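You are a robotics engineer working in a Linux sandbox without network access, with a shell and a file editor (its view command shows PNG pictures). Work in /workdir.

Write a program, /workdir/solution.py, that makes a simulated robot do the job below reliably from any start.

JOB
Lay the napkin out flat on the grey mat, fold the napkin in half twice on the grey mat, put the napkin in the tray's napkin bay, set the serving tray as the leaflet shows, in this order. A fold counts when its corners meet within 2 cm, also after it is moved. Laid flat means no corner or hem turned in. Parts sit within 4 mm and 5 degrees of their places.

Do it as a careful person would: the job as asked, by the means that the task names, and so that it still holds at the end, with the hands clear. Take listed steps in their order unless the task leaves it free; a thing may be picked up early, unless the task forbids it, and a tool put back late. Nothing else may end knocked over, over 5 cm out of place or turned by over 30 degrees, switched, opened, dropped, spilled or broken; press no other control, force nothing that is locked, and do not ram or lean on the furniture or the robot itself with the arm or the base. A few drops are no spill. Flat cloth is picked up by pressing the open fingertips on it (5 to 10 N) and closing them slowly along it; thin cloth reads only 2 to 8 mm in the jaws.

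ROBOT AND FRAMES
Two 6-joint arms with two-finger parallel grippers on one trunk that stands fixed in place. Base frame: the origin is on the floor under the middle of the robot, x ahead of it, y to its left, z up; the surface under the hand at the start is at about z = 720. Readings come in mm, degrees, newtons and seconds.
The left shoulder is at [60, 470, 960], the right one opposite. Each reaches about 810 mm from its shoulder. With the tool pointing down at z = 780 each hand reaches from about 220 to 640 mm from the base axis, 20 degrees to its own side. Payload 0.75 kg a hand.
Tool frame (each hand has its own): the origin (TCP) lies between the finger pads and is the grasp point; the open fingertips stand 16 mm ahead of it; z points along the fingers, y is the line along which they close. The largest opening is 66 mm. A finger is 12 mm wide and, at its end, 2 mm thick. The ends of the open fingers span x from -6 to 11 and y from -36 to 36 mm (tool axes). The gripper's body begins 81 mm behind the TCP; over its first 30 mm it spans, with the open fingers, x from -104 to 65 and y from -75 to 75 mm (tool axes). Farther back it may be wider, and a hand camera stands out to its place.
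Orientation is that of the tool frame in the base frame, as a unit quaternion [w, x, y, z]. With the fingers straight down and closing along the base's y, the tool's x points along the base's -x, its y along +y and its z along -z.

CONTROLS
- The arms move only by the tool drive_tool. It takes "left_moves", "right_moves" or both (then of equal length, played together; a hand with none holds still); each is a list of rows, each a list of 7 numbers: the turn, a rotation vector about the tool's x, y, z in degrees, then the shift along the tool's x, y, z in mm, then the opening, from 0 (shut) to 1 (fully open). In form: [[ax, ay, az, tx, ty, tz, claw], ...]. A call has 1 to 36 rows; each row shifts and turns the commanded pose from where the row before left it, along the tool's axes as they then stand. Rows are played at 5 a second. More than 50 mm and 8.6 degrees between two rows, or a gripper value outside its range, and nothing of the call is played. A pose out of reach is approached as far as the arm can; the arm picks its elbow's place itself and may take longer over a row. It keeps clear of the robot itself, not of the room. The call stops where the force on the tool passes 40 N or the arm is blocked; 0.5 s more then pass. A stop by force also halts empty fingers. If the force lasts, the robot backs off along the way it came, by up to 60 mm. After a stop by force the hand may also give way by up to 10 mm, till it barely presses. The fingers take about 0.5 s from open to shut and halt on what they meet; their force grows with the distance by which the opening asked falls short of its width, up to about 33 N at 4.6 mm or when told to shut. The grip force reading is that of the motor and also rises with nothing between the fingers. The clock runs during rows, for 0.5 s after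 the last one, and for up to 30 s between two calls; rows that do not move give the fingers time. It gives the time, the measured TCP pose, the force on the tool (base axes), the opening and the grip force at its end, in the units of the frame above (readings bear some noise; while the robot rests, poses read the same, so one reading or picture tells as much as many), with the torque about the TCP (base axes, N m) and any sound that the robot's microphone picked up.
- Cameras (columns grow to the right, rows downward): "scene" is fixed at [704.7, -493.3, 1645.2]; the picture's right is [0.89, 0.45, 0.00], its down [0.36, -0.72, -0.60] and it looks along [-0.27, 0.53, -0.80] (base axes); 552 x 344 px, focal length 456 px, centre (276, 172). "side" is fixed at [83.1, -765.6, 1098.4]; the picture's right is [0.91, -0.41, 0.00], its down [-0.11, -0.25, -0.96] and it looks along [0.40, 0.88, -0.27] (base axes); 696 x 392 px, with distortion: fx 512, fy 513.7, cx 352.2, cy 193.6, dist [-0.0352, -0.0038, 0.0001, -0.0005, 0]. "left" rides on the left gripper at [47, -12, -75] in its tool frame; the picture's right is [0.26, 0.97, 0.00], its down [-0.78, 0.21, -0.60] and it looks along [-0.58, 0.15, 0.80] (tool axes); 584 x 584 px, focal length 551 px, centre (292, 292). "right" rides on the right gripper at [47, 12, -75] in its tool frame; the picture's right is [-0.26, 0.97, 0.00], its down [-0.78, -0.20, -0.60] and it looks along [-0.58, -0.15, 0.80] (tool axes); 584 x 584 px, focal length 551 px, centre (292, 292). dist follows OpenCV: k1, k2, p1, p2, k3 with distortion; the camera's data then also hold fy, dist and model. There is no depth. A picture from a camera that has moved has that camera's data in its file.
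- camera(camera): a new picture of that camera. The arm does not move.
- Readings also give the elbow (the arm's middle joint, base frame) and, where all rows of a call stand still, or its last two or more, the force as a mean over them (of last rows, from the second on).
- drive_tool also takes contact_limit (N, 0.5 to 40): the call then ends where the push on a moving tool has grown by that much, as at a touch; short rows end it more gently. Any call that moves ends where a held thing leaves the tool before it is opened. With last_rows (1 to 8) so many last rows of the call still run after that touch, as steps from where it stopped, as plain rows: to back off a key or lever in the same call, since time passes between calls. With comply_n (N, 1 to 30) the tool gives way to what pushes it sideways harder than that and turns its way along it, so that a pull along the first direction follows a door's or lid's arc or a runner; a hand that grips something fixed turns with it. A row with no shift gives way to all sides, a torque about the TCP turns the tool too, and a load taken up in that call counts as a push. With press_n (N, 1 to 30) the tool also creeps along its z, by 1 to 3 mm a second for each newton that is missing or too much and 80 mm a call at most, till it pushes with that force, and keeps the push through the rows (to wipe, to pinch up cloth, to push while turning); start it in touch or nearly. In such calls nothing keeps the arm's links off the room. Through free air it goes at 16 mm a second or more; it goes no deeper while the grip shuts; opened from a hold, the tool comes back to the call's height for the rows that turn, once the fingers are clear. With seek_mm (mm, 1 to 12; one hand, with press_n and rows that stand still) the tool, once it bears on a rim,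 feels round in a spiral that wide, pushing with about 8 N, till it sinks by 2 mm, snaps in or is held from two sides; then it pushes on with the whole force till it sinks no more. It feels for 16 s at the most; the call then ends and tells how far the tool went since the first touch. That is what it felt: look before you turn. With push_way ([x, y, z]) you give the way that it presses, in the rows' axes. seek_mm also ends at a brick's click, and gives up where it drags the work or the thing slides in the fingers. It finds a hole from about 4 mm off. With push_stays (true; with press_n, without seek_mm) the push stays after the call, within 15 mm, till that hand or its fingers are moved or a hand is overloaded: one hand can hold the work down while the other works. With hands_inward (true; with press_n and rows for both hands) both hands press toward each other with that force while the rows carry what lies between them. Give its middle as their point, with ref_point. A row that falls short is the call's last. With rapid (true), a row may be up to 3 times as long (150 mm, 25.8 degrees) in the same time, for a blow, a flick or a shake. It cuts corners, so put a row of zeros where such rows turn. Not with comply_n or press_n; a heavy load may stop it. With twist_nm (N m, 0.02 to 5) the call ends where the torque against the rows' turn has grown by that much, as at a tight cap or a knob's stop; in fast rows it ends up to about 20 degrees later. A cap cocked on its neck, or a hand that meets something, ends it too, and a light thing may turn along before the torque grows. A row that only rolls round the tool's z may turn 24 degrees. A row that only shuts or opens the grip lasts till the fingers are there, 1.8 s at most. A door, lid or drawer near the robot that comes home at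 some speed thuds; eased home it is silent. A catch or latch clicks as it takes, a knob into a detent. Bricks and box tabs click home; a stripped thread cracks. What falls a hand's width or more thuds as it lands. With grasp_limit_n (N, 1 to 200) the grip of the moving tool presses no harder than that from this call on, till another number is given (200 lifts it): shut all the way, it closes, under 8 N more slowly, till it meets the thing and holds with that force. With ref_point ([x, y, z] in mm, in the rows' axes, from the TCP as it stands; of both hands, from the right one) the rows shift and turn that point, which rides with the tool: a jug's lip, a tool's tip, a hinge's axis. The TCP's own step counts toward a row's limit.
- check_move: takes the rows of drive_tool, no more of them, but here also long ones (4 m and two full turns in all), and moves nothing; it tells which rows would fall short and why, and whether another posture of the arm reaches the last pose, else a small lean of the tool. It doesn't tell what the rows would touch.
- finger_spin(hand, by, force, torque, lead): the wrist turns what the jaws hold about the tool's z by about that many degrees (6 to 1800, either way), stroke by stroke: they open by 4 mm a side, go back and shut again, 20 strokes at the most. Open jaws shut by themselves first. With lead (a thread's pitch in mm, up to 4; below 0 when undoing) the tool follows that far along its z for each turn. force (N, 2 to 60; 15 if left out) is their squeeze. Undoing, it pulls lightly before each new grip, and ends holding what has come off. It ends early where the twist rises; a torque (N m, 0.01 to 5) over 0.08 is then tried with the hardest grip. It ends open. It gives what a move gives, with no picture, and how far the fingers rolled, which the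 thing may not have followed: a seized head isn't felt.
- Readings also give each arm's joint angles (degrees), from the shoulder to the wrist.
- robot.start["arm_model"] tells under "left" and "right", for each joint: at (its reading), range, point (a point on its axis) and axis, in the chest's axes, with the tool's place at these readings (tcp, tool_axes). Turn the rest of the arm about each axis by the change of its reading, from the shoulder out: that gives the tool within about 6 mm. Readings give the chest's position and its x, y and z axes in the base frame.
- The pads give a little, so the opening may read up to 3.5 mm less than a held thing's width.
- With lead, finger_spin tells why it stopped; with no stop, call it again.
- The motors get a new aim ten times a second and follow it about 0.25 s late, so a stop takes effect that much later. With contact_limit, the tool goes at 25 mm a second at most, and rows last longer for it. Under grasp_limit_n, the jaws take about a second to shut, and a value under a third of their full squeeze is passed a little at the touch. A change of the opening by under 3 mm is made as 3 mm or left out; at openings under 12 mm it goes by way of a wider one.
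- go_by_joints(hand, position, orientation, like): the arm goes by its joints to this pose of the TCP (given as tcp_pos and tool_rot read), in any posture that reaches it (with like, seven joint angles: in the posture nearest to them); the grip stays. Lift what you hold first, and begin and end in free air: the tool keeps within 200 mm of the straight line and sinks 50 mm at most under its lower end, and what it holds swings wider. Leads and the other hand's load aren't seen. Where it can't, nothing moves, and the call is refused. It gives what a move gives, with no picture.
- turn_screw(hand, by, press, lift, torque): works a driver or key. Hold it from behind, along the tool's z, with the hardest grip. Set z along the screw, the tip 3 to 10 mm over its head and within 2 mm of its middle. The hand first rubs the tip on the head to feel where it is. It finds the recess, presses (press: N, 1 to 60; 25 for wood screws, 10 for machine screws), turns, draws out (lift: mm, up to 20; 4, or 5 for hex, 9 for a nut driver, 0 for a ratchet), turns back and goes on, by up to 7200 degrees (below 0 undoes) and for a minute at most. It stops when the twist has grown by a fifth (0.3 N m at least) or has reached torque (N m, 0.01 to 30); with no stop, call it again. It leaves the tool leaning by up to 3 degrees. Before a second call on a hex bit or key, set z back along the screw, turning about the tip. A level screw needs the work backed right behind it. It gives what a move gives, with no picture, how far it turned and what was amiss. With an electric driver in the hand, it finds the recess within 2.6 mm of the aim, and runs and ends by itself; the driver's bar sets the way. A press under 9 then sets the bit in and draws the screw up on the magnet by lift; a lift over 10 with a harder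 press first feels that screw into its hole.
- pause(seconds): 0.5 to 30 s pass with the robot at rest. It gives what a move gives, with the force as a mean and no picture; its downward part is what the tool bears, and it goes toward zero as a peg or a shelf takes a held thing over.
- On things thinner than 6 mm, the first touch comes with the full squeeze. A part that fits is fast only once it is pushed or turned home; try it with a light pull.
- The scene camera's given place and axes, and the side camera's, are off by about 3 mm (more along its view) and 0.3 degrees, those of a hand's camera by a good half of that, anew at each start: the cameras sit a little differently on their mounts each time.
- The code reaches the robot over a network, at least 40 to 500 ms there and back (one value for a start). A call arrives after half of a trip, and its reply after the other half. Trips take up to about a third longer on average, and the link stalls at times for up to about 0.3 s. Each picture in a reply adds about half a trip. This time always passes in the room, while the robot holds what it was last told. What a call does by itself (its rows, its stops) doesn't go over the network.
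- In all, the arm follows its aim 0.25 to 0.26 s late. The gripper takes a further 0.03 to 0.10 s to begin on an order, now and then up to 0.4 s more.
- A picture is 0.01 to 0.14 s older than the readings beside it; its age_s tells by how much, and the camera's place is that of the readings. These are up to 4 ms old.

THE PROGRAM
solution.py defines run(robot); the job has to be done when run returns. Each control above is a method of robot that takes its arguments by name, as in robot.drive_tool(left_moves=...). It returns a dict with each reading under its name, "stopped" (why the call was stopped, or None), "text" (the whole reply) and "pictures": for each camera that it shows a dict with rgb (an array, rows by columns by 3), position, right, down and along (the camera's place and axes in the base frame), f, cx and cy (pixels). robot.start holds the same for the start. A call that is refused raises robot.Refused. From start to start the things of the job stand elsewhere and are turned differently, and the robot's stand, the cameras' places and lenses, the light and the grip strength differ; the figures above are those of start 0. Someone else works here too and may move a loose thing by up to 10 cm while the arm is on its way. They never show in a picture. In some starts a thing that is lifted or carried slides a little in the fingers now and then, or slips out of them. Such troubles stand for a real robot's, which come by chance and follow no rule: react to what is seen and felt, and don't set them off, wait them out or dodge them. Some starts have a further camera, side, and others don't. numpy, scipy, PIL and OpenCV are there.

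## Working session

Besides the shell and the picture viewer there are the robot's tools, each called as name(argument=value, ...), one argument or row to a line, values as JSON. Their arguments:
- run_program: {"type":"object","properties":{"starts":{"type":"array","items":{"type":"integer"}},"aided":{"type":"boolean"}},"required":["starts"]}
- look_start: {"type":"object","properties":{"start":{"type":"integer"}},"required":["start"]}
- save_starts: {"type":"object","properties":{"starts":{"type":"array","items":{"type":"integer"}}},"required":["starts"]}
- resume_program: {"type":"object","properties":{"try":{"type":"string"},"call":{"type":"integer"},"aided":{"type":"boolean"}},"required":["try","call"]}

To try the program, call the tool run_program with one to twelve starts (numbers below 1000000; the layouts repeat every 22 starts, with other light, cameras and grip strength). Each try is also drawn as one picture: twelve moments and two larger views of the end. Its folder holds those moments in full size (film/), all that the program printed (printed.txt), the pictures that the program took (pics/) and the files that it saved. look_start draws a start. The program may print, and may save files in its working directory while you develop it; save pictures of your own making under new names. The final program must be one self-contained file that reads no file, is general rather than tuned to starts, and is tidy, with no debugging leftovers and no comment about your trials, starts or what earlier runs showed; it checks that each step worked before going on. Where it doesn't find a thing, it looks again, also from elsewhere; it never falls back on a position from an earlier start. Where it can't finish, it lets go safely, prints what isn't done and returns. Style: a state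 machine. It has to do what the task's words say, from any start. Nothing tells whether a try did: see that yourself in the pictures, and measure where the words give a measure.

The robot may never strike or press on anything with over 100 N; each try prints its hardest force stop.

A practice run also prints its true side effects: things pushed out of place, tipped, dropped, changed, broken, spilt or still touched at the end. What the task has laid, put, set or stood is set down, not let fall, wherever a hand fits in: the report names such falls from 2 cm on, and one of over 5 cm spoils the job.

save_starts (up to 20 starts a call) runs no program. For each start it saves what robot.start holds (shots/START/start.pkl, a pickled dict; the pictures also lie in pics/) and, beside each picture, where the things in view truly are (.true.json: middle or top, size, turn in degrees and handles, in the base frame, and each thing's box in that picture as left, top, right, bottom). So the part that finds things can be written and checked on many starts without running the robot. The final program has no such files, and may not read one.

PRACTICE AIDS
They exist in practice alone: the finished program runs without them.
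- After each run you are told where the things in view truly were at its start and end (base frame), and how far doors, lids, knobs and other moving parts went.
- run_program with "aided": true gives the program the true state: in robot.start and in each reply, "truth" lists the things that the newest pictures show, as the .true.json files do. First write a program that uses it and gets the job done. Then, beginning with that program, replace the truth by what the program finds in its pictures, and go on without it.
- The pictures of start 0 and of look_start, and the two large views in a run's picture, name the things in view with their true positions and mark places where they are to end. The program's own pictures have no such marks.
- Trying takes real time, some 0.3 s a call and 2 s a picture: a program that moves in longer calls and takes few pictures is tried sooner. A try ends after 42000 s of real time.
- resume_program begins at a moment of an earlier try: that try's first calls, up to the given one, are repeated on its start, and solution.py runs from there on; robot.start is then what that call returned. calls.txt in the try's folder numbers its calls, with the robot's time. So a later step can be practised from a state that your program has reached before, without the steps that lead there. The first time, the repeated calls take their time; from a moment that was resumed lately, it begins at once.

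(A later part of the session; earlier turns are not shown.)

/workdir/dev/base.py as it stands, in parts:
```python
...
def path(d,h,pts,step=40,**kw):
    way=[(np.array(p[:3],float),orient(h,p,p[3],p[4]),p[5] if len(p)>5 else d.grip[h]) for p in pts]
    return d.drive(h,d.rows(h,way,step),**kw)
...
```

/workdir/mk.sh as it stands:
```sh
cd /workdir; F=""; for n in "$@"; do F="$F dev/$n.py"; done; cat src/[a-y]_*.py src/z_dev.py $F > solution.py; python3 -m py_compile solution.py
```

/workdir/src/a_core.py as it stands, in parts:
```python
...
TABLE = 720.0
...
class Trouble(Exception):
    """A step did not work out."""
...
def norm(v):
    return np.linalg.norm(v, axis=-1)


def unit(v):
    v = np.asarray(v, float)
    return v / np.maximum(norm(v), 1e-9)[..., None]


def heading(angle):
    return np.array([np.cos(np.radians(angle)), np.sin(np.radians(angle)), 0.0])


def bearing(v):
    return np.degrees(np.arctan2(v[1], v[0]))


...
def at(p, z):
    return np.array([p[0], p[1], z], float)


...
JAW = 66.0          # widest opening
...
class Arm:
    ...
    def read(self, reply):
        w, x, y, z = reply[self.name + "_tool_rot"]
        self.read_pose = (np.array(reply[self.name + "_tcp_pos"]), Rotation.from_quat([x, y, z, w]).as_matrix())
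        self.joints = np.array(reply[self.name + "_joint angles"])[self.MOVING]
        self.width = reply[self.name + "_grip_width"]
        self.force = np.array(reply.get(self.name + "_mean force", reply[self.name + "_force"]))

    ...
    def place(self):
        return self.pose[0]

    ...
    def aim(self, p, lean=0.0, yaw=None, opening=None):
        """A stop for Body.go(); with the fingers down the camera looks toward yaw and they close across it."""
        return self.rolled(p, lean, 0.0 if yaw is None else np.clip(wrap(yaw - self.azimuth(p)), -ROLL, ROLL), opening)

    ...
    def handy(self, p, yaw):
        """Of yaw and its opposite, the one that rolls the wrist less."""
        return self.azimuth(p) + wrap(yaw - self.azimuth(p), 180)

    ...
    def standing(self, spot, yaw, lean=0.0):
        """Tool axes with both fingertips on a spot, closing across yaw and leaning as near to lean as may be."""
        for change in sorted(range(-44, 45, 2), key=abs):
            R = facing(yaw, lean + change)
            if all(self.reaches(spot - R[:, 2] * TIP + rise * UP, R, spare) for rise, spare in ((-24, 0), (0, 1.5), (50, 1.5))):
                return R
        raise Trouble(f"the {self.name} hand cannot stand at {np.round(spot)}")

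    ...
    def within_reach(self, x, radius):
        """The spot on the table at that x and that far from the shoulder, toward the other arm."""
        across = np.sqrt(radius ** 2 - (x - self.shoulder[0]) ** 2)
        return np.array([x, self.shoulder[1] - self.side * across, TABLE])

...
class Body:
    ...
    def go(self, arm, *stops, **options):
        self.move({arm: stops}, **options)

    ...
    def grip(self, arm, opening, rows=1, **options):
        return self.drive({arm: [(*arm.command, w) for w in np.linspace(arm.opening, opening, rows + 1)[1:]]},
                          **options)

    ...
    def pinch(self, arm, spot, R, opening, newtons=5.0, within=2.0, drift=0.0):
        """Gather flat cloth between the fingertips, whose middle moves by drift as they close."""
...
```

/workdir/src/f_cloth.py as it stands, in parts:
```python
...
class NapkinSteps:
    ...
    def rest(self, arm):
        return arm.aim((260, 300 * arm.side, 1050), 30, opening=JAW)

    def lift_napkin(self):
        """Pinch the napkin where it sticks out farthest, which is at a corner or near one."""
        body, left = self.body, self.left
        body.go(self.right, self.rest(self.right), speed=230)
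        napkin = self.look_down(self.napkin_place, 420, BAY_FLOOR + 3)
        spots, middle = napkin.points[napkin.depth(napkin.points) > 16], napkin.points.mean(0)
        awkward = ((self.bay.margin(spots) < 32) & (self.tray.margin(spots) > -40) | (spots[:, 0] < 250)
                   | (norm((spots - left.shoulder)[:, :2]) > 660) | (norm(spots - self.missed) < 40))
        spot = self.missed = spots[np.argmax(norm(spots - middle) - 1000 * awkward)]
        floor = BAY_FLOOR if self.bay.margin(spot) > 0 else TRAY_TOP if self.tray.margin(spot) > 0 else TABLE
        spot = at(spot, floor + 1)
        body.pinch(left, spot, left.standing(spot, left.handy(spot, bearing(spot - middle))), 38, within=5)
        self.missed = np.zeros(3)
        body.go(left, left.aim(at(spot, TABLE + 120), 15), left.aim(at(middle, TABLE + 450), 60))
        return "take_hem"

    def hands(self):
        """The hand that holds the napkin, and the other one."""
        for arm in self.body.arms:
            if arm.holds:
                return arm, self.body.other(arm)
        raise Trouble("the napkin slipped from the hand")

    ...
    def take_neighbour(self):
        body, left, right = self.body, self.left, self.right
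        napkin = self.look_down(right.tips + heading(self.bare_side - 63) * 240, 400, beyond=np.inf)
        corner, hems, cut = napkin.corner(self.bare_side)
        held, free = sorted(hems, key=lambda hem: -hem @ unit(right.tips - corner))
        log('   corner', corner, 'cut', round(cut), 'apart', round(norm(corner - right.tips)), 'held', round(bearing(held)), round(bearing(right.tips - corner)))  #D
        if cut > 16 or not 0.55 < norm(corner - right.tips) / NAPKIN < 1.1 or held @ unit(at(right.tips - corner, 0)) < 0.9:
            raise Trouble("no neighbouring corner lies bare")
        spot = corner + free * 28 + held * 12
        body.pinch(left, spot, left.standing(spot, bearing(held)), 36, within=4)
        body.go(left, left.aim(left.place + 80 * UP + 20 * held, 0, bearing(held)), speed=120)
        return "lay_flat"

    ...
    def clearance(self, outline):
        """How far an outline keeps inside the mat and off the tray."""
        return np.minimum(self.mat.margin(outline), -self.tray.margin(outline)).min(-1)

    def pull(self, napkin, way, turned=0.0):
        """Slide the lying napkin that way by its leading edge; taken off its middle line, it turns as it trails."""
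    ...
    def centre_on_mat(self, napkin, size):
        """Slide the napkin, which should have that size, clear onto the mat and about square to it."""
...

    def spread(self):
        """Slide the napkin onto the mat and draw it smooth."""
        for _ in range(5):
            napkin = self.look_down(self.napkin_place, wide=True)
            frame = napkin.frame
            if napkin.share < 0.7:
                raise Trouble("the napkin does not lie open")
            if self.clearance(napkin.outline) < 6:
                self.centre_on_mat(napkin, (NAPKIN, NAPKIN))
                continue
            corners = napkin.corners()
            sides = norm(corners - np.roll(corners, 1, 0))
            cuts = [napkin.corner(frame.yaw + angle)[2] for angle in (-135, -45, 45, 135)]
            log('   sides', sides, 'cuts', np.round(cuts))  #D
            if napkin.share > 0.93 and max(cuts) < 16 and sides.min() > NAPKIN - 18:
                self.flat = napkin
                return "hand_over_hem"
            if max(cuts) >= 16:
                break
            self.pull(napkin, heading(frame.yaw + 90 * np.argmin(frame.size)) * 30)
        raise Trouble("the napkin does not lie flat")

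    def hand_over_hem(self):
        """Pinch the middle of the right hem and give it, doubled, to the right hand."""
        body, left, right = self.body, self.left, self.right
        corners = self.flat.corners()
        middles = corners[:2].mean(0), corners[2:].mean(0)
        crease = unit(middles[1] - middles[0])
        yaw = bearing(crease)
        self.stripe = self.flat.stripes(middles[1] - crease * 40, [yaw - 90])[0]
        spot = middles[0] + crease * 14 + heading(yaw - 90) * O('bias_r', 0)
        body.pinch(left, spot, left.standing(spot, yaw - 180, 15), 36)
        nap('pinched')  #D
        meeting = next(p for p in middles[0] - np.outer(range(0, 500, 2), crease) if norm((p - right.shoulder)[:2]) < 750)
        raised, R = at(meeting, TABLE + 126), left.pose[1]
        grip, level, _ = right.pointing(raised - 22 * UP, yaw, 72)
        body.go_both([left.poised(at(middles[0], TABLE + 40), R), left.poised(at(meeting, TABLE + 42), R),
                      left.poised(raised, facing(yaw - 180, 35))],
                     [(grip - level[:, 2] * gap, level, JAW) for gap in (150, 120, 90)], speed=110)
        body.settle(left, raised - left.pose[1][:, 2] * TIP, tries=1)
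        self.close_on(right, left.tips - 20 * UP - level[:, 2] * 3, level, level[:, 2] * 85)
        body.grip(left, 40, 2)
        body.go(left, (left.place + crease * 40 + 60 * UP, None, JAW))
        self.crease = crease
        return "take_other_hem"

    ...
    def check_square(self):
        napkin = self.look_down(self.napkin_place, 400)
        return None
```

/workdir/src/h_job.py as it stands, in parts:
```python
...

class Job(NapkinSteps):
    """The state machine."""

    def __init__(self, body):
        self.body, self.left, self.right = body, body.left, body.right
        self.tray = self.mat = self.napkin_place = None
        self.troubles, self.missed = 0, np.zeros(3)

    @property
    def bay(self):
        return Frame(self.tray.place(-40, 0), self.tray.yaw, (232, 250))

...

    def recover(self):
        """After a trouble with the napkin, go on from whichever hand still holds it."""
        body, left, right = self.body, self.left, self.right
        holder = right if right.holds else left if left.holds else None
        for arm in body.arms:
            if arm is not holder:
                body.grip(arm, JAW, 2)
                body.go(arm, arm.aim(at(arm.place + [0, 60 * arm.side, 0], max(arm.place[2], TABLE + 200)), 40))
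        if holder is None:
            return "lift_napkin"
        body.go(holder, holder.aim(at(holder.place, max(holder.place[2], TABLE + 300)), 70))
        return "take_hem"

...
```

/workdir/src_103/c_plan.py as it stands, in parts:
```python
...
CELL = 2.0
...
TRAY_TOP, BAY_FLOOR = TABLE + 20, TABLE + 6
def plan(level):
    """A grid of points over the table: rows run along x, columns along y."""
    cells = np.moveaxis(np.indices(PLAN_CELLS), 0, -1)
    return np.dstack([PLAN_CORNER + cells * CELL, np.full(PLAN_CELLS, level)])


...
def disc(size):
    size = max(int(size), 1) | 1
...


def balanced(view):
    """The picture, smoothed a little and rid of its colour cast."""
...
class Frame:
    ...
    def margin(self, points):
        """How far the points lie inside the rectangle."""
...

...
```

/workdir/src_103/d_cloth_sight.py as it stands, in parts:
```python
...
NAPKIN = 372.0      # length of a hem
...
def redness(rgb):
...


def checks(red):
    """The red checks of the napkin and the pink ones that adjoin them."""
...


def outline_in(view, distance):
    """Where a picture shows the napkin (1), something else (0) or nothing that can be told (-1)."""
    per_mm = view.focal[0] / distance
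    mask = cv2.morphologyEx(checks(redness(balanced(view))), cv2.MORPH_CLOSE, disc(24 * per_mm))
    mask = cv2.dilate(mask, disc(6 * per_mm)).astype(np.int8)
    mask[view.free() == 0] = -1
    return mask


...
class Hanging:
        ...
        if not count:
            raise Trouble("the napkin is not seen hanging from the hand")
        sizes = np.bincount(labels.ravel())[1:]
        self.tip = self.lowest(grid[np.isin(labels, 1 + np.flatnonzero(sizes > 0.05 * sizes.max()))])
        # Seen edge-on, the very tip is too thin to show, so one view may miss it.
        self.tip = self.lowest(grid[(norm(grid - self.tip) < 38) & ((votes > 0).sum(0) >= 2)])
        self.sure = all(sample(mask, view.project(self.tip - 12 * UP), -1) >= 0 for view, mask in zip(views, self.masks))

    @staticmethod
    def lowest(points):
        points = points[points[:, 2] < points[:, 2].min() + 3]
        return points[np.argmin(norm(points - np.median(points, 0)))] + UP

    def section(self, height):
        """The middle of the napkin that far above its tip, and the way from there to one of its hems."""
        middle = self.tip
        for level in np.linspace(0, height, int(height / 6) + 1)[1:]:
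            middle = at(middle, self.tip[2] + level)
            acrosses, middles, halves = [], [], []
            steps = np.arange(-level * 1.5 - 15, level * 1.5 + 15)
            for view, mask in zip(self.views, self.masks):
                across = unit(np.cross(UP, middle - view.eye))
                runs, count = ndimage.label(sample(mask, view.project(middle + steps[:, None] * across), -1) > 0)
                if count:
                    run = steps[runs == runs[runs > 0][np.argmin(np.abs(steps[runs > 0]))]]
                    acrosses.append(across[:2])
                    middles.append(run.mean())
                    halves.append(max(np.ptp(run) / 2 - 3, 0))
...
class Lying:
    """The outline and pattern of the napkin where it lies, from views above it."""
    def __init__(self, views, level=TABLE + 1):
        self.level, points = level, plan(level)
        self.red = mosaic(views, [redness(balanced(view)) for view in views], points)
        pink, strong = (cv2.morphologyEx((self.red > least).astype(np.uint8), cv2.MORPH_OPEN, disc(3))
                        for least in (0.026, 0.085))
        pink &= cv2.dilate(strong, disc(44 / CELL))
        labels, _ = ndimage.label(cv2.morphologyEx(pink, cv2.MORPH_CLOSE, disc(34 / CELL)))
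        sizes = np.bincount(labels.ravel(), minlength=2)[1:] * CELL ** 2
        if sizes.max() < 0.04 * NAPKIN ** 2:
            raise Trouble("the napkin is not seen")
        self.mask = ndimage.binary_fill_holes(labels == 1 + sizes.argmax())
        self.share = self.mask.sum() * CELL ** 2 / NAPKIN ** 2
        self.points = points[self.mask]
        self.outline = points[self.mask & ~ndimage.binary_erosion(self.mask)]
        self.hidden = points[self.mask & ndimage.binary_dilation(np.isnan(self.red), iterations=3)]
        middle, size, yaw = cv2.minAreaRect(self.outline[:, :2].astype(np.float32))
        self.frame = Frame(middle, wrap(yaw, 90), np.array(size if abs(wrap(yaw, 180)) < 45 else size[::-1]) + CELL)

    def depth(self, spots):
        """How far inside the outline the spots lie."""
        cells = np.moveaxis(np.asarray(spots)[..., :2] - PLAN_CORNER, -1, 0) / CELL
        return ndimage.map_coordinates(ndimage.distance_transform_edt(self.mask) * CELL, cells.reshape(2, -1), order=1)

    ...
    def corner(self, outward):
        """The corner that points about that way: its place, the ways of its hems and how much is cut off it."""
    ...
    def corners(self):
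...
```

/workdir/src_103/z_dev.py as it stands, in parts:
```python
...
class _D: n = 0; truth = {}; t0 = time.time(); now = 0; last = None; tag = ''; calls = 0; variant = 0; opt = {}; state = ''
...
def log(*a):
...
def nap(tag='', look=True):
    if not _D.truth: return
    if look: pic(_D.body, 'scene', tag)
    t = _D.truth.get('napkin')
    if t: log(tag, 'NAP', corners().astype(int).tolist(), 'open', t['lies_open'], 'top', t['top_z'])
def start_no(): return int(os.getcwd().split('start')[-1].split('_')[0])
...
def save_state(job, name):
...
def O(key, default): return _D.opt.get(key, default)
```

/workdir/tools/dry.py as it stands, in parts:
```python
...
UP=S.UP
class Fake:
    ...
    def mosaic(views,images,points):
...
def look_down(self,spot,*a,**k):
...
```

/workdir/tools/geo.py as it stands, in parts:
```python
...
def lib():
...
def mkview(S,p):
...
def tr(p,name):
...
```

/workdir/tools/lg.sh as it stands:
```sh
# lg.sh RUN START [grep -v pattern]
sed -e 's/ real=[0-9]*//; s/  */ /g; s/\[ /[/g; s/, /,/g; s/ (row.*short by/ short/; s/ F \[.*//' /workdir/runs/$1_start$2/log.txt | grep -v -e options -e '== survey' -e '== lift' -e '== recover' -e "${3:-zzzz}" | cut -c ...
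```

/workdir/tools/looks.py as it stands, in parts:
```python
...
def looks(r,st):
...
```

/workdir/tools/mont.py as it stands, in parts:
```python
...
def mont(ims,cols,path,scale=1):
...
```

```bash
cd /workdir && cat tools/st.py tools/sc.py tools/looks.py tools/dry.py; ls runs/109_start10 | head -80 | tr '\n' ' '
```

```text
"""st.py RUN:start "[(state,k),...]" N box cols : top mosaics of the k-th look of a state"""
import sys;sys.path.insert(0,'/workdir/tools')
from geo import *
import warnings;warnings.simplefilter('ignore')
S=lib();N=int(sys.argv[2]);box=eval(sys.argv[3]);ims=[]
for r,st,k in eval(sys.argv[1]):
    P=pics(r);G=[]
    for i,p in enumerate(P):
        if p['tag']=='down' and p['state']==st:
            if i and P[i-1]['tag']=='down' and P[i-1]['state']==st and G and p['calls']-P[i-1]['calls']<4: G[-1].append(p)
            else: G.append([p])
    if k>=len(G): ims.append(np.zeros((N,N,3),np.uint8));continue
    res=(box[1]-box[0])/N; xs=np.arange(box[1],box[0],-res)[:N];ys=np.arange(box[3],box[2],-res)[:N]
    X=np.stack([*np.meshgrid(xs,ys,indexing='ij'),np.full((len(xs),len(ys)),721.)],-1)
    im=np.full((len(xs),len(ys),3),np.nan,np.float32)
    for p in G[k]:
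        v=mkview(S,p);a=v.shows(v.rgb,X);im=np.where(np.isnan(im),a,im)
    im=grid(np.nan_to_num(im).astype(np.uint8),box[1],box[3],res,100);n=tr(G[k][-1],'napkin')
    for j,c in enumerate(n['own_corners'] if n else []):
        u=(int((box[3]-c[1])/res),int((box[1]-c[0])/res));cv2.circle(im,u,4,(0,255,255),1);cv2.putText(im,str(j),(u[0]+5,u[1]),0,0.5,(0,255,255),1)
    cv2.putText(im,f"{r} {st} {k}",(3,N-6),0,0.5,(255,255,0),1);ims.append(im)
mont(ims,int(sys.argv[4]),'/workdir/view/m.png')
"""sc.py "[(run,tag,k),...]" N "(centre)" width cols : fixed camera crops round a 3D point"""
import sys;sys.path.insert(0,'/workdir/tools')
from geo import *
S=lib();N=int(sys.argv[2]);C=np.array(eval(sys.argv[3]),float);W=float(sys.argv[4]);ims=[]
for r,tag,k in eval(sys.argv[1]):
    Q=[p for p in pics(r) if p['tag']==tag]
    if k>=len(Q): ims.append(np.zeros((N,N,3),np.uint8));continue
    p=Q[k];v=mkview(S,p);c=v.project(C);w=W*v.focal[0]/np.linalg.norm(C-v.eye);s=N/w
    im=cv2.warpAffine(p['rgb'],np.array([[s,0,N/2-s*c[0]],[0,s,N/2-s*c[1]]]),(N,N),flags=cv2.INTER_CUBIC);n=tr(p,'napkin')
    for j,q in enumerate(v.project(np.array(n['own_corners'])) if n else []):
        q=((q-c)*s+N/2).astype(int);cv2.circle(im,tuple(map(int,q)),3,(0,255,255),1);cv2.putText(im,str(j),(int(q[0])+4,int(q[1])),0,0.45,(0,255,255),1)
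    cv2.putText(im,f"{r} {tag} {k}",(3,N-6),0,0.5,(255,255,0),1);ims.append(im)
mont(ims,int(sys.argv[5]),'/workdir/view/m.png')
import sys;sys.path.insert(0,'/workdir/tools')
from geo import *
import warnings;warnings.simplefilter('ignore')
def looks(r,st):
    P=pics(r);G=[]
    for i,p in enumerate(P):
        if p['tag']=='down' and p['state']==st:
            if i and P[i-1]['tag']=='down' and P[i-1]['state']==st and G and p['calls']-P[i-1]['calls']<4: G[-1].append(p)
            else: G.append([p])
    return G
"""dry.py [starts] : run the states on a kinematic dummy with ideal sight; prints troubles and rows out of reach"""
import sys,os,tempfile,runpy,json;sys.path.insert(0,'/workdir/tools')
from geo import *
d=tempfile.mkdtemp(suffix='_start0'); os.chdir(d)
G={'__name__':'sol'}; exec(compile(open('/workdir/solution.py').read(),'solution.py','exec'),G); S=types.SimpleNamespace(**G)
UP=S.UP
class Fake:
    class Refused(Exception): pass
    def __init__(s,no):
        s.start=dict(load(no)); s.st={k:v for k,v in s.start.items() if k not in('pictures','text','arm_model')}
        s.arms={n:S.Arm(n,s.start) for n in('left','right')}; s.pose={n:a.read_pose for n,a in s.arms.items()}; s.said=set(); s.near=1e9; s.track=[]
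    def say(s,*a):
        if (S._D.state,a[0],a[1]) not in s.said: s.said.add((S._D.state,a[0],a[1])); print('   ',S._D.state,*a)
    def rep(s): return dict(s.st,stopped=None,text='')
    def drive_tool(s,**kw):
        n_=len(kw.get('left_moves',kw.get('right_moves')))
        for k in range(n_):
          for n,a in s.arms.items():
            if n+'_moves' not in kw: continue
            r=kw[n+'_moves'][k]; P,R=s.pose[n]; q=np.array(s.st[n+'_joint angles'])[a.MOVING]
            if np.linalg.norm(r[:3])>8.6 or np.linalg.norm(r[3:6])>50: s.say('long row',n,r)
            P=P+R@r[3:6]; R=R@S.turn(r[:3]); s.st[n+'_grip_width']=max(r[6]*66,1.2)
            if not a.reaches(P,R,0): s.say('unreachable',n,P,a.solve(P,R))
            q2=a.solve(P,R,q)
            if q2 is not None:
                if abs(q2-q).max()>30: s.say('jump',n,q,q2)
                q=q2
            s.pose[n]=(P,R); x,y,z,w=Rot.from_matrix(R).as_quat()
            s.st.update({n+'_tcp_pos':P,n+'_tool_rot':[w,x,y,z],n+'_joint angles':np.insert(q,2,0)})
          B={n:s.balls(n) for n in s.arms}; g=(np.linalg.norm(B['left'][:,None,:3]-B['right'][None,:,:3],axis=-1)-B['left'][:,None,3]-B['right'][None,:,3]).min()
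          if g<10: s.say('arms near','',round(g),s.pose['left'][0],s.pose['right'][0])
          for n in B:
              low=(B[n][2:,2]-B[n][2:,3]).min()
              if low<742: s.say('body low',n,round(low),s.pose[n][0])
          s.track.append((S._D.state,B))
        s.st['time']+=0.5+0.2*n_
        return s.rep()
    def balls(s,n):
        a=s.arms[n]; P,R=s.pose[n]; q=np.array(s.st[n+'_joint angles'])[a.MOVING]; pl=a.chain(q)[3]
        H=np.array([[0,0,8,8],[0,0,-40,26],[-30,0,-96,44],[0,0,-96,38],[0,0,-150,35],[0,0,-200,35],[0,60,-96,20],[0,-60,-96,20],[55,-12*a.side,-85,28]],float)
        return np.array([[*(P+R@h[:3]),h[3]] for h in H]+[[*(pl[2]+(pl[3]-pl[2])*t),35] for t in np.linspace(0,1,7)])
    def pause(s,seconds): s.st['time']+=seconds; return s.rep()
    def camera(s,camera): return dict(pictures={camera:s.start['pictures']['left']},text='')
rng=np.random.default_rng(int(os.environ.get('SEED',0)))
def lying(frame):
    def mosaic(views,images,points):
        u=frame.own(points); m=frame.margin(points)>0
        return np.where(m,0.03+0.1*((np.sin(u[...,0]/S.CHECK*2*np.pi)>0)*1.0+(np.sin(u[...,1]/S.CHECK*2*np.pi)>0)),0).astype(np.float32)
    G['mosaic']=mosaic
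class Hang:
    def __init__(s,views,grip):
        s.tip=grip+[*rng.uniform(-55,55,2),-(Hang.L.pop(0) if Hang.L else 490)]; s.sure=True; s.h=S.heading(rng.uniform(0,180))
    def section(s,h): return s.tip+UP*h,s.h*h
G['Hanging']=Hang; G['save_state']=lambda *a:None; G['pickle']=types.SimpleNamespace(dump=lambda *a:None,load=pickle.load)
J=S.Job; look=J.look_down
def look_down(self,spot,*a,**k):
    st=S._D.state; N=S.NAPKIN; F=S.Frame; j=rng.uniform(-10,10,3)*[1,1,0]; y=rng.uniform(-4,4)
    if st=='lift_napkin': f=F(self.napkin_place,0,(160,160))
    elif st=='take_neighbour':
        c=S.at(self.right.tips,720)+S.heading(rng.uniform(105,125))*rng.uniform(180,310); w=S.bearing(self.right.tips-c); f=F(c+S.heading(w+45)*140,w,(198,198))
    elif st=='spread':
        self.n=getattr(self,'n',0)+1; f=F(self.napkin_place+j,(-17 if self.n==1 else -7)+y,(N,N))
    elif st=='take_other_hem': f=F(S.at(self.right.tips,720)+self.crease*(N/2-20),S.bearing(self.crease)-90,(N,N))
    elif st=='settle_strip':
        self.m=getattr(self,'m',0)+1; w=S.bearing(self.right.within_reach(575,762)-self.right.within_reach(338,712)); f=F(self.napkin_place+j,w if self.m==1 else -10+y,(N/2,N))
    else: f=F(self.napkin_place+j,y,(N/2,N/2))
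    lying(f); return look(self,spot,*a,**k)
J.look_down=look_down
if __name__=='__main__':
  for no in eval(sys.argv[1]):
    Hang.L=[300,300] if no%2 else []; T=truth(no); r=Fake(no); S._D.opt={'troubles':0,**(json.loads(sys.argv[2]) if len(sys.argv)>2 else {})}; job=J(S.dev_body(r)); S._D.begun=0; print('start',no)
    t=T['serving tray']; job.tray=S.Frame(t['centre'],t['yaw']+90,S.TRAY_SIZE); job.mat=S.Frame(T['grey mat'].get('top') or T['grey mat']['centre'],0,S.MAT_SIZE); job.napkin_place=job.tray.place(-30,0)
    job.run(S._D.opt.get('begin','lift_napkin')); print('    time',round(r.st['time']))
calls.txt film film.png log.txt p000.pkl p001.pkl p002.pkl p003.pkl p004.pkl p005.pkl p006.pkl p007.pkl p008.pkl p009.pkl p010.pkl p011.pkl p012.pkl p013.pkl p014.pkl p015.pkl p016.pkl p017.pkl p018.pkl p019.pkl p020.pkl p021.pkl p022.pkl p023.pkl p024.pkl p025.pkl p026.pkl p027.pkl p028.pkl p029.pkl p030.pkl p031.pkl p032.pkl p033.pkl pics printed.txt s0000_survey.pkl s0024_lift_napkin.pkl s0036_take_hem.pkl s0050_lay_double.pkl s0057_take_neighbour.pkl s0066_lay_flat.pkl s0078_spread.pkl s0099_hand_over_hem.pkl solution.py text.txt 
```

```bash
cd /workdir && sh tools/lg.sh 109 10 | tail -22; python3 tools/st.py "[('109:10','spread',-1),('109:3','spread',-1)]" 600 "(200,800,60,660)" 2
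```

```text
[43] grip [339.1 38.3 1457.5] tip [305.1 16.3 1006.5] True
[43] section [325.8 12.1 1054.5] [41.6 16. 0. ] grip [298. 7.5 1032.2] yaw 21
[50] closed right [298.2 8.2 1034.5] lean 85.9 side -75.5 yaw 24.9 w 1.7
[50] == lay_double t=87.9
[54] hung NAP [[436,682,1032],[373,472,752],[266,257,1013],[405,438,775]] open 0.17 top 1039.0
[57] == take_neighbour t=109.8
[59] seen NAP [[747,492,738],[395,432,722],[447,180,885],[473,347,721]] open 0.42 top 892.0
[59] views 1 share 0.32 size [216. 280.1] yaw 12.0 at [525.6 334.2]
[59] corner [393.4 432.8 721. ] cut 4 apart 311 held -75 -70
[65] pinch [423.5 428.2 720.6] tips [1.4 0.5 -0. ] w 2.2
[66] == lay_flat t=129.1
[69] curtain NAP [[774,382,761],[751,372,1089],[609,64,1137],[622,52,766]] open 0.11 top 1137.0
[71] laid NAP [[734,391,721],[412,499,747],[291,183,805],[610,55,721]] open 0.89 top 805.0
[78] == spread t=153.4
[84] seen NAP [[737,392,721],[399,508,721],[263,180,727],[606,57,721]] open 0.93 top 745.0
[84] views 3 share 0.94 size [366.2 383. ] yaw -22.0 at [499.8 284.4]
[84] pull [566. 418. 721.] [-34.1 288.6 0. ] swing 15
[99] seen NAP [[713,687,721],[359,750,721],[279,398,721],[639,326,723]] open 0.96 top 735.0
[99] views 4 share 0.96 size [370.6 380.8] yaw -12.2 at [496.8 541.8]
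[99] sides [372. 371.2 373.9 364. ] cuts [4. 6. 13. 8.]
[99] == hand_over_hem t=186.1
[99] == end t=186.1
```

View /workdir/view/m.png

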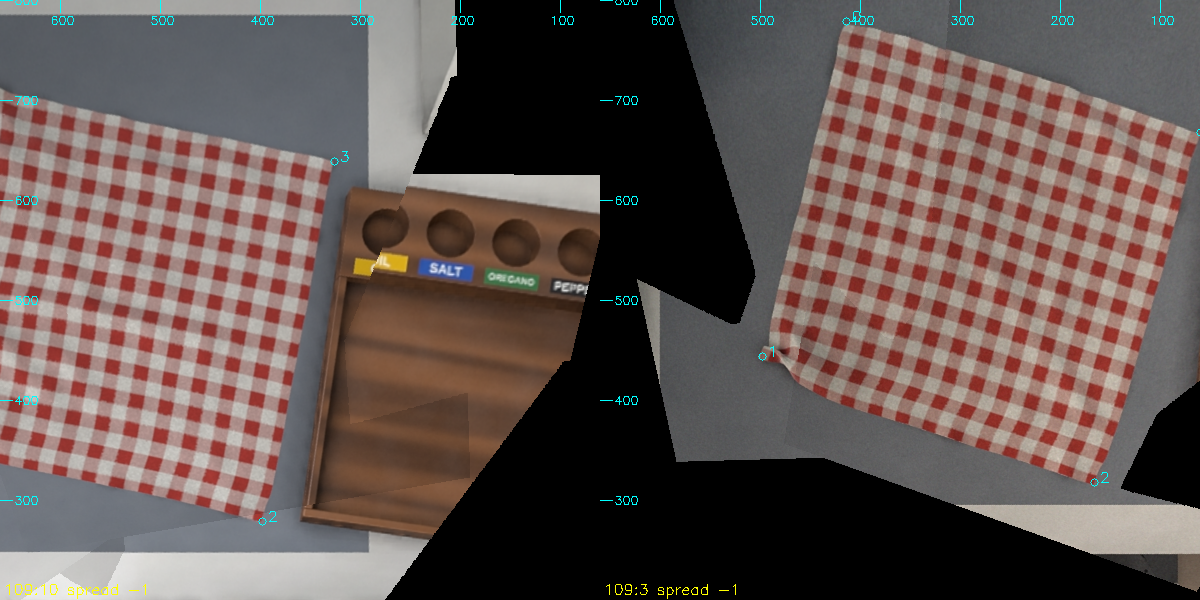

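```bash
cd /workdir && python3 - <<'E'
import re
s=open('src/d_cloth_sight.py').read()
s=s.replace('''def outline_in(view''','''def whiteness(rgb):
    """How bright a picture's dimmest colour is against the red of the napkin's checks."""
    red = rgb[..., 0][redness(rgb) > 0.085]
    return rgb.min(-1) / (np.median(red) if len(red) > 50 else 255.0)


def outline_in(view''')
s=s.replace('''        self.red = mosaic(views, [redness(balanced(view)) for view in views], points)
''','''        images = [balanced(view) for view in views]
        self.red, white = (mosaic(views, map(measure, images), points) for measure in (redness, whiteness))
''')
s=s.replace('''        self.mask = ndimage.binary_fill_holes(labels == 1 + sizes.argmax())
''','''        self.mask = labels == 1 + sizes.argmax()
        # White checks on the border belong to it; the white table, which reaches farther out, does not.
        patches, _ = ndimage.label(cv2.morphologyEx((white > 0.88).astype(np.uint8), cv2.MORPH_OPEN, disc(3)))
        self.mask |= ~np.isin(patches, [0, *np.unique(patches[ndimage.distance_transform_edt(~self.mask) * CELL > 20])])
        labels, _ = ndimage.label(cv2.morphologyEx(self.mask.astype(np.uint8), cv2.MORPH_CLOSE, disc(8 / CELL)))
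        self.mask = ndimage.binary_fill_holes(labels == 1 + np.bincount(labels.ravel())[1:].argmax())
''')
open('src/d_cloth_sight.py','w').write(s)
E
cat > /tmp/t1.py <<'E'
import sys;sys.path.insert(0,'/workdir/tools')
from looks import *
S=lib();ims=[]
for r in ['109:%d'%k for k in (0,1,3,5,9,10,12,15,17,18)]+['108:%d'%k for k in (0,1,3,5,7,8,9,10)]:
    try: G=looks(r,'spread')
    except Exception as e: continue
    for g in G[-1:]:
        n=S.Lying([mkview(S,p) for p in g]); t=tr(g[-1],'napkin'); c=n.corners(); T=np.array(t['own_corners'])
        print(r,'open',t['lies_open'],'top',t['top_z'],'share %.2f'%n.share,'sides',S.norm(c-np.roll(c,1,0)).round(),'cuts',np.round([n.corner(n.frame.yaw+a)[2] for a in (-135,-45,45,135)]),'z',T[:,2].round())
        for k in range(4):
            i=((c[k,:2]-S.PLAN_CORNER)/2).astype(int); X=S.plan(721)[max(i[0]-22,0):i[0]+22,i[1]-22:i[1]+22]; m=n.mask[max(i[0]-22,0):i[0]+22,i[1]-22:i[1]+22]
            if n.share<0.85: continue
            X=cv2.resize(X,(110,110)); im=np.nan_to_num(S.mosaic([mkview(S,p) for p in g],[p['rgb'] for p in g],X)).astype(np.uint8).copy()
            cs,_=cv2.findContours(cv2.resize(m.astype(np.uint8),(110,110),interpolation=0),0,1); cv2.drawContours(im,cs,-1,(0,255,255),1)
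            if k==0: cv2.putText(im,r,(2,10),0,0.4,(255,255,0),1)
            ims.append(im)
mont(ims,12,'/workdir/view/m.png')
E
python3 /tmp/t1.py
```

```text
109:1 open 0.98 top 734.0 share 0.99 sides [367. 375. 381. 367.] cuts [5. 4. 7. 8.] z [721. 721. 725. 727.]
109:3 open 0.96 top 737.0 share 0.97 sides [360. 373. 379. 365.] cuts [ 6.  7.  8. 17.] z [721. 737. 721. 721.]
109:10 open 0.96 top 735.0 share 0.98 sides [372. 372. 375. 366.] cuts [ 4.  7. 10.  9.] z [721. 721. 721. 723.]
109:12 open 0.96 top 738.0 share 0.98 sides [364. 371. 379. 380.] cuts [ 5. 23.  8.  6.] z [721. 721. 727. 738.]
109:17 open 0.97 top 735.0 share 0.98 sides [372. 375. 374. 365.] cuts [ 6.  7. 14. 10.] z [721. 721. 721. 721.]
109:18 open 0.99 top 727.0 share 1.02 sides [379. 376. 379. 381.] cuts [5. 4. 9. 8.] z [721. 722. 721. 726.]
108:1 open 0.99 top 730.0 share 0.99 sides [371. 380. 378. 376.] cuts [ 8.  6.  5. 13.] z [721. 721. 730. 721.]
108:3 open 0.46 top 758.0 share 0.46 sides [ 79. 454. 298. 366.] cuts [18. 23.  4.  6.] z [721. 721. 721. 735.]
108:5 open 0.45 top 764.0 share 0.47 sides [ 94. 442. 290. 366.] cuts [24.  6.  8. 14.] z [721. 750. 721. 726.]
108:10 open 0.97 top 741.0 share 0.98 sides [376. 375. 375. 356.] cuts [ 6.  3.  4. 14.] z [721. 721. 721. 721.]
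```

View /workdir/view/m.png

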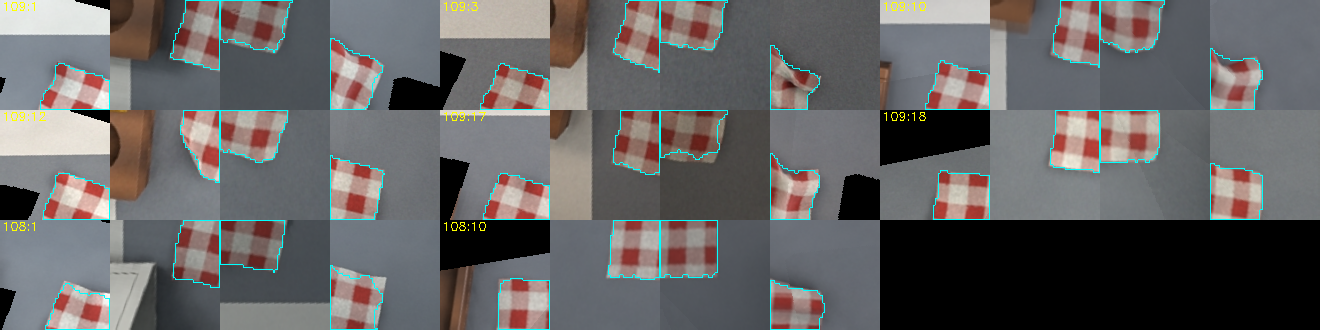

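```bash
cd /workdir && cat > /tmp/t2.py <<'E'
import sys;sys.path.insert(0,'/workdir/tools')
from looks import *
S=lib()
for r in ['109:%d'%k for k in (1,3,10,12,17,18)]+['108:1','108:10']:
    g=looks(r,'spread')[-1]; V=[mkview(S,p) for p in g]; n=S.Lying(V); w=S.mosaic(V,[S.whiteness(S.balanced(v)) for v in V],S.plan(721))
    d=S.ndimage.distance_transform_edt(~n.mask)*2
    print(r,'white checks',np.nanpercentile(w[n.mask&(n.red<0.02)],[5,50,95]).round(2),'ring',np.nanpercentile(w[(d>8)&(d<20)],[5,50,90]).round(2))
E
python3 /tmp/t2.py
```

```text
109:1 white checks [0.9  1.1  1.44] ring [0.37 0.62 0.89]
109:3 white checks [0.91 1.12 1.32] ring [0.61 0.7  0.8 ]
109:10 white checks [1.   1.15 1.28] ring [0.58 0.68 0.78]
109:12 white checks [1.   1.17 1.32] ring [0.61 0.71 0.79]
109:17 white checks [0.74 1.05 1.39] ring [0.46 0.61 0.84]
109:18 white checks [1.07 1.19 1.26] ring [0.62 0.72 0.78]
108:1 white checks [0.91 1.13 1.43] ring [0.49 0.63 0.91]
108:10 white checks [1.01 1.16 1.27] ring [0.61 0.68 0.76]
```

```bash
cd /workdir && python3 - <<'E'
s=open('src/d_cloth_sight.py').read()
a=s.index('def whiteness'); b=s.index('def outline_in'); s=s[:a]+s[b:]
a=s.index('        self.red, white ='); b=s.index('        pink, strong')
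s=s[:a]+'''        self.red = mosaic(views, map(redness, images), points)
'''+s[b:]
a=s.index("        self.mask = labels == 1 + sizes.argmax()"); b=s.index("        self.share =")
s=s[:a]+'''        self.mask = self.with_white_checks(labels == 1 + sizes.argmax(), mosaic(views, [rgb.min(-1) for rgb in images], points))
'''+s[b:]
s=s.replace('''    def depth(self''','''    @staticmethod
    def with_white_checks(mask, light):
        """Add the light patches on the border of the coloured checks, unless they reach far out as the table does."""
        gap = ndimage.distance_transform_edt(~mask) * CELL
        ring = (gap > 14) & (gap < 30) & np.isfinite(light)
        total, weight = (cv2.GaussianBlur(np.where(ring, layer, 0).astype(np.float32), (0, 0), 10 / CELL) for layer in (light, 1))
        patches, _ = ndimage.label((gap > 0) & (light * weight > 1.3 * total))
        mask = mask | ~np.isin(patches, [0, *np.unique(patches[gap > 20])])
        labels, _ = ndimage.label(cv2.morphologyEx(mask.astype(np.uint8), cv2.MORPH_OPEN, disc(3)))
        return ndimage.binary_fill_holes(labels == 1 + np.bincount(labels.ravel())[1:].argmax())

    def depth(self''')
open('src/d_cloth_sight.py','w').write(s)
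E
python3 /tmp/t1.py
```

```text
109:1 open 0.98 top 734.0 share 1.00 sides [368. 376. 390. 366.] cuts [ 6. 11.  6.  8.] z [721. 721. 725. 727.]
109:3 open 0.96 top 737.0 share 0.97 sides [360. 373. 378. 366.] cuts [ 6.  6.  8. 18.] z [721. 737. 721. 721.]
109:10 open 0.96 top 735.0 share 0.98 sides [371. 373. 375. 366.] cuts [4. 7. 9. 8.] z [721. 721. 721. 723.]
109:12 open 0.96 top 738.0 share 0.98 sides [364. 371. 380. 380.] cuts [ 5. 24.  9.  6.] z [721. 721. 727. 738.]
109:17 open 0.97 top 735.0 share 0.99 sides [372. 375. 375. 365.] cuts [ 6.  7.  8. 10.] z [721. 721. 721. 721.]
109:18 open 0.99 top 727.0 share 1.02 sides [378. 375. 380. 380.] cuts [5. 4. 7. 9.] z [721. 722. 721. 726.]
108:1 open 0.99 top 730.0 share 1.01 sides [372. 381. 379. 375.] cuts [9. 6. 6. 5.] z [721. 721. 730. 721.]
108:3 open 0.46 top 758.0 share 0.46 sides [ 79. 455. 298. 365.] cuts [18. 23.  5.  6.] z [721. 721. 721. 735.]
108:5 open 0.45 top 764.0 share 0.47 sides [ 94. 443. 290. 366.] cuts [25.  6.  8. 14.] z [721. 750. 721. 726.]
108:10 open 0.97 top 741.0 share 0.98 sides [375. 376. 375. 355.] cuts [ 6.  4.  5. 13.] z [721. 721. 721. 721.]
```

View /workdir/view/m.png

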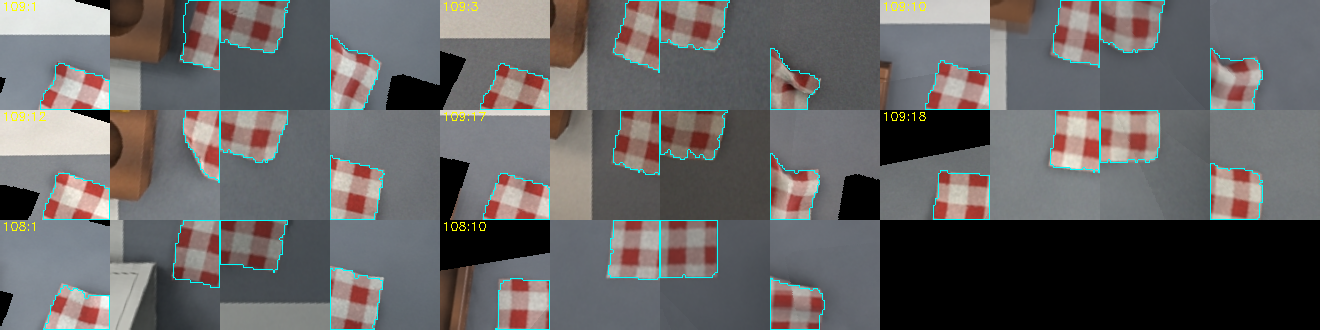

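```bash
cd /workdir && python3 - <<'E'
s=open('src/f_cloth.py').read()
a=s.index('    def lift_napkin'); b=s.index('    def hands(')
s=s[:a]+'''    def lift_napkin(self):
        """Pinch the napkin where it sticks out farthest, which is at a corner or near one."""
        body, left = self.body, self.left
        body.go(self.right, self.rest(self.right), speed=230)
        napkin = self.look_down(self.napkin_place, 420, BAY_FLOOR + 3)
        spots, middle = napkin.points[napkin.depth(napkin.points) > 16], napkin.points.mean(0)
        awkward = ((self.bay.margin(spots) < 32) & (self.tray.margin(spots) > -40) | (spots[:, 0] < 250)
                   | (norm((spots - left.shoulder)[:, :2]) > 660) | (norm(spots - self.missed) < 40))
        scores = norm(spots - middle) + (spots - middle) @ self.side_wanted - 1000 * awkward
        spot = spots[scores.argmax()]
        if napkin.share > 0.3:
            # Held a little beside a corner, the napkin hangs with its side corners apart.
            spot = spots[np.argmax(scores - 1000 * (norm(spots - spot) < O('beside', 25)))]
        floor = BAY_FLOOR if self.bay.margin(spot) > 0 else TRAY_TOP if self.tray.margin(spot) > 0 else TABLE
        spot = self.missed = at(spot, floor + 1)
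        body.pinch(left, spot, left.standing(spot, left.handy(spot, bearing(spot - middle))), 40, within=5)
        self.missed = self.side_wanted = np.zeros(3)
        body.go(left, left.aim(at(spot, TABLE + 120), 15), left.aim(at(middle, TABLE + 450), 60))
        self.napkin_place = np.array([360.0, 100.0, TABLE])
        return "take_hem"

'''+s[b:]
a=s.index("        if cut > 16 or not 0.55"); b=s.index('        body.go(left, left.aim(left.place + 80 * UP + 20 * held')
s=s[:a]+'''        spot = corner + free * 33 + held * 14
        if (cut > 16 or not 0.55 < norm(corner - right.tips) / NAPKIN < 1.1 or self.tray.margin(spot) > -32
                or held @ unit(at(right.tips - corner, 0)) < 0.9):
            self.side_wanted = 2 * heading(self.bare_side + 10)
            raise Trouble("no neighbouring corner lies bare")
        try:
            body.pinch(left, spot, left.standing(spot, bearing(held)), 40, within=4)
        except Trouble:
            spot = spot + free * 8 + held * 6
            body.pinch(left, spot, left.standing(spot, bearing(held)), 50, within=4)
'''+s[b:]
a=s.index('    def spread('); b=s.index('    def hand_over_hem')
s=s[:a]+'''    def spread(self):
        """Slide the napkin onto the mat, and away from any corner that lies tucked under."""
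        tugs = 0
        for _ in range(8):
            napkin = self.look_down(self.napkin_place, wide=True)
            if napkin.share < 0.7:
                raise Trouble("the napkin does not lie open")
            if self.clearance(napkin.outline) < 6:
                self.centre_on_mat(napkin, (NAPKIN, NAPKIN))
                continue
            corners = napkin.corners()
            lacks = NAPKIN - norm(corners - np.roll(corners, 1, 0))
            cuts = np.array([napkin.corner(napkin.frame.yaw + angle)[2] for angle in (-135, -45, 45, 135)])
            log('   sides', NAPKIN - lacks, 'cuts', np.round(cuts))  #D
            if napkin.share > 0.94 and cuts.max() < 14 and lacks.max() < 12:
                self.flat = napkin
                return "hand_over_hem"
            tugs += 1
            if tugs > 2:
                break
            worst = corners[np.argmax(cuts + np.maximum(lacks, np.roll(lacks, -1)).clip(0))]
            self.pull(napkin, unit(napkin.frame.middle - worst) * 80)
        raise Trouble("the napkin does not lie flat")

'''+s[b:]
open('src/f_cloth.py','w').write(s)
s=open('src/h_job.py').read()
a=s.index('    def recover'); 
s=s[:a]+'''    def free_hands(self, keeper=None):
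        """Set down what the hands hold, but for the keeper, and raise them."""
        body = self.body
        for arm in body.arms:
            if arm is keeper:
                continue
            if arm.holds and not keeper:
                spot = arm.place if arm.place[2] < TABLE + 250 else arm.within_reach(420, 640 if arm is self.right else 400)
                body.go(arm, (at(spot, min(arm.place[2], TABLE + 100)), None, None), speed=130)
            body.grip(arm, JAW, 2)
            body.go(arm, arm.aim(at(arm.place + [0, 60 * arm.side, 0], max(arm.place[2], TABLE + 200)), 40))

    def recover(self):
        """Make ready for the state that follows a trouble."""
        holder = next((arm for arm in self.body.arms if arm.holds), None)
        if self.fallback == "take_hem" and holder:
            self.free_hands(holder)
            self.body.go(holder, holder.aim(at(holder.place, max(holder.place[2], TABLE + 300)), 70))
            return self.fallback
        self.free_hands()
        return "lift_napkin" if self.fallback == "take_hem" else self.fallback

    def run(self, state="survey"):
        while state and self.troubles <= O('troubles', 2):
            _D.state = state; _D.tag = ''; save_state(self, state); log(f'== {state} t={_D.now} real={time.time() - _D.t0:.0f}')  #D
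            if state == O('until', None) and _D.calls > _D.begun: return  #D
            try:
                state = getattr(self, state)()
            except Trouble as trouble:
                print(f"{state}: {trouble}")
                log('!!', state, trouble)  #D
                self.troubles += 1
                self.fallback, state = FALLBACK.get(state, self.fallback), "recover"
'''
s=s.replace('''

class Job(''','''
# Where the job goes on after a trouble in each state.
FALLBACK = dict(survey="survey", lift_napkin="lift_napkin", pass_tip="take_hem", take_hem="take_hem",
                lay_double="take_hem", take_neighbour="lift_napkin", lay_flat="take_hem", spread="lift_napkin",
                hand_over_hem="spread", take_other_hem="spread", fold_first="spread", settle_strip="lift_napkin",
                fold_second="settle_strip", check_square="lift_napkin")


class Job(''')
s=s.replace("self.troubles, self.missed = 0, np.zeros(3)","self.troubles, self.fallback = 0, \"survey\"\n        self.missed = self.side_wanted = np.zeros(3)")
open('src/h_job.py','w').write(s)
s=open('src/f_cloth.py').read()
s=s.replace('''        napkin = self.look_down(self.napkin_place, 400)
        return None''','''        napkin = self.look_down(self.napkin_place, 400)
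        nap('square')  #D
        return None''')
open('src/f_cloth.py','w').write(s)
E
sh mk.sh main && python3 tools/dry.py "[0,3,10]" && echo '{"all":{"troubles":3,"real":2400},"queue":[]}' > plan.json
```

```text
start 0
    lift_napkin unreachable left [269.8  67.8 736.1] [ 59.4  40.6  95.   10.   44.2 -75.4]
    time 236
start 3
    spread body low left 741 [661.5 309.7 698.7]
    time 274
start 10
    time 239
```

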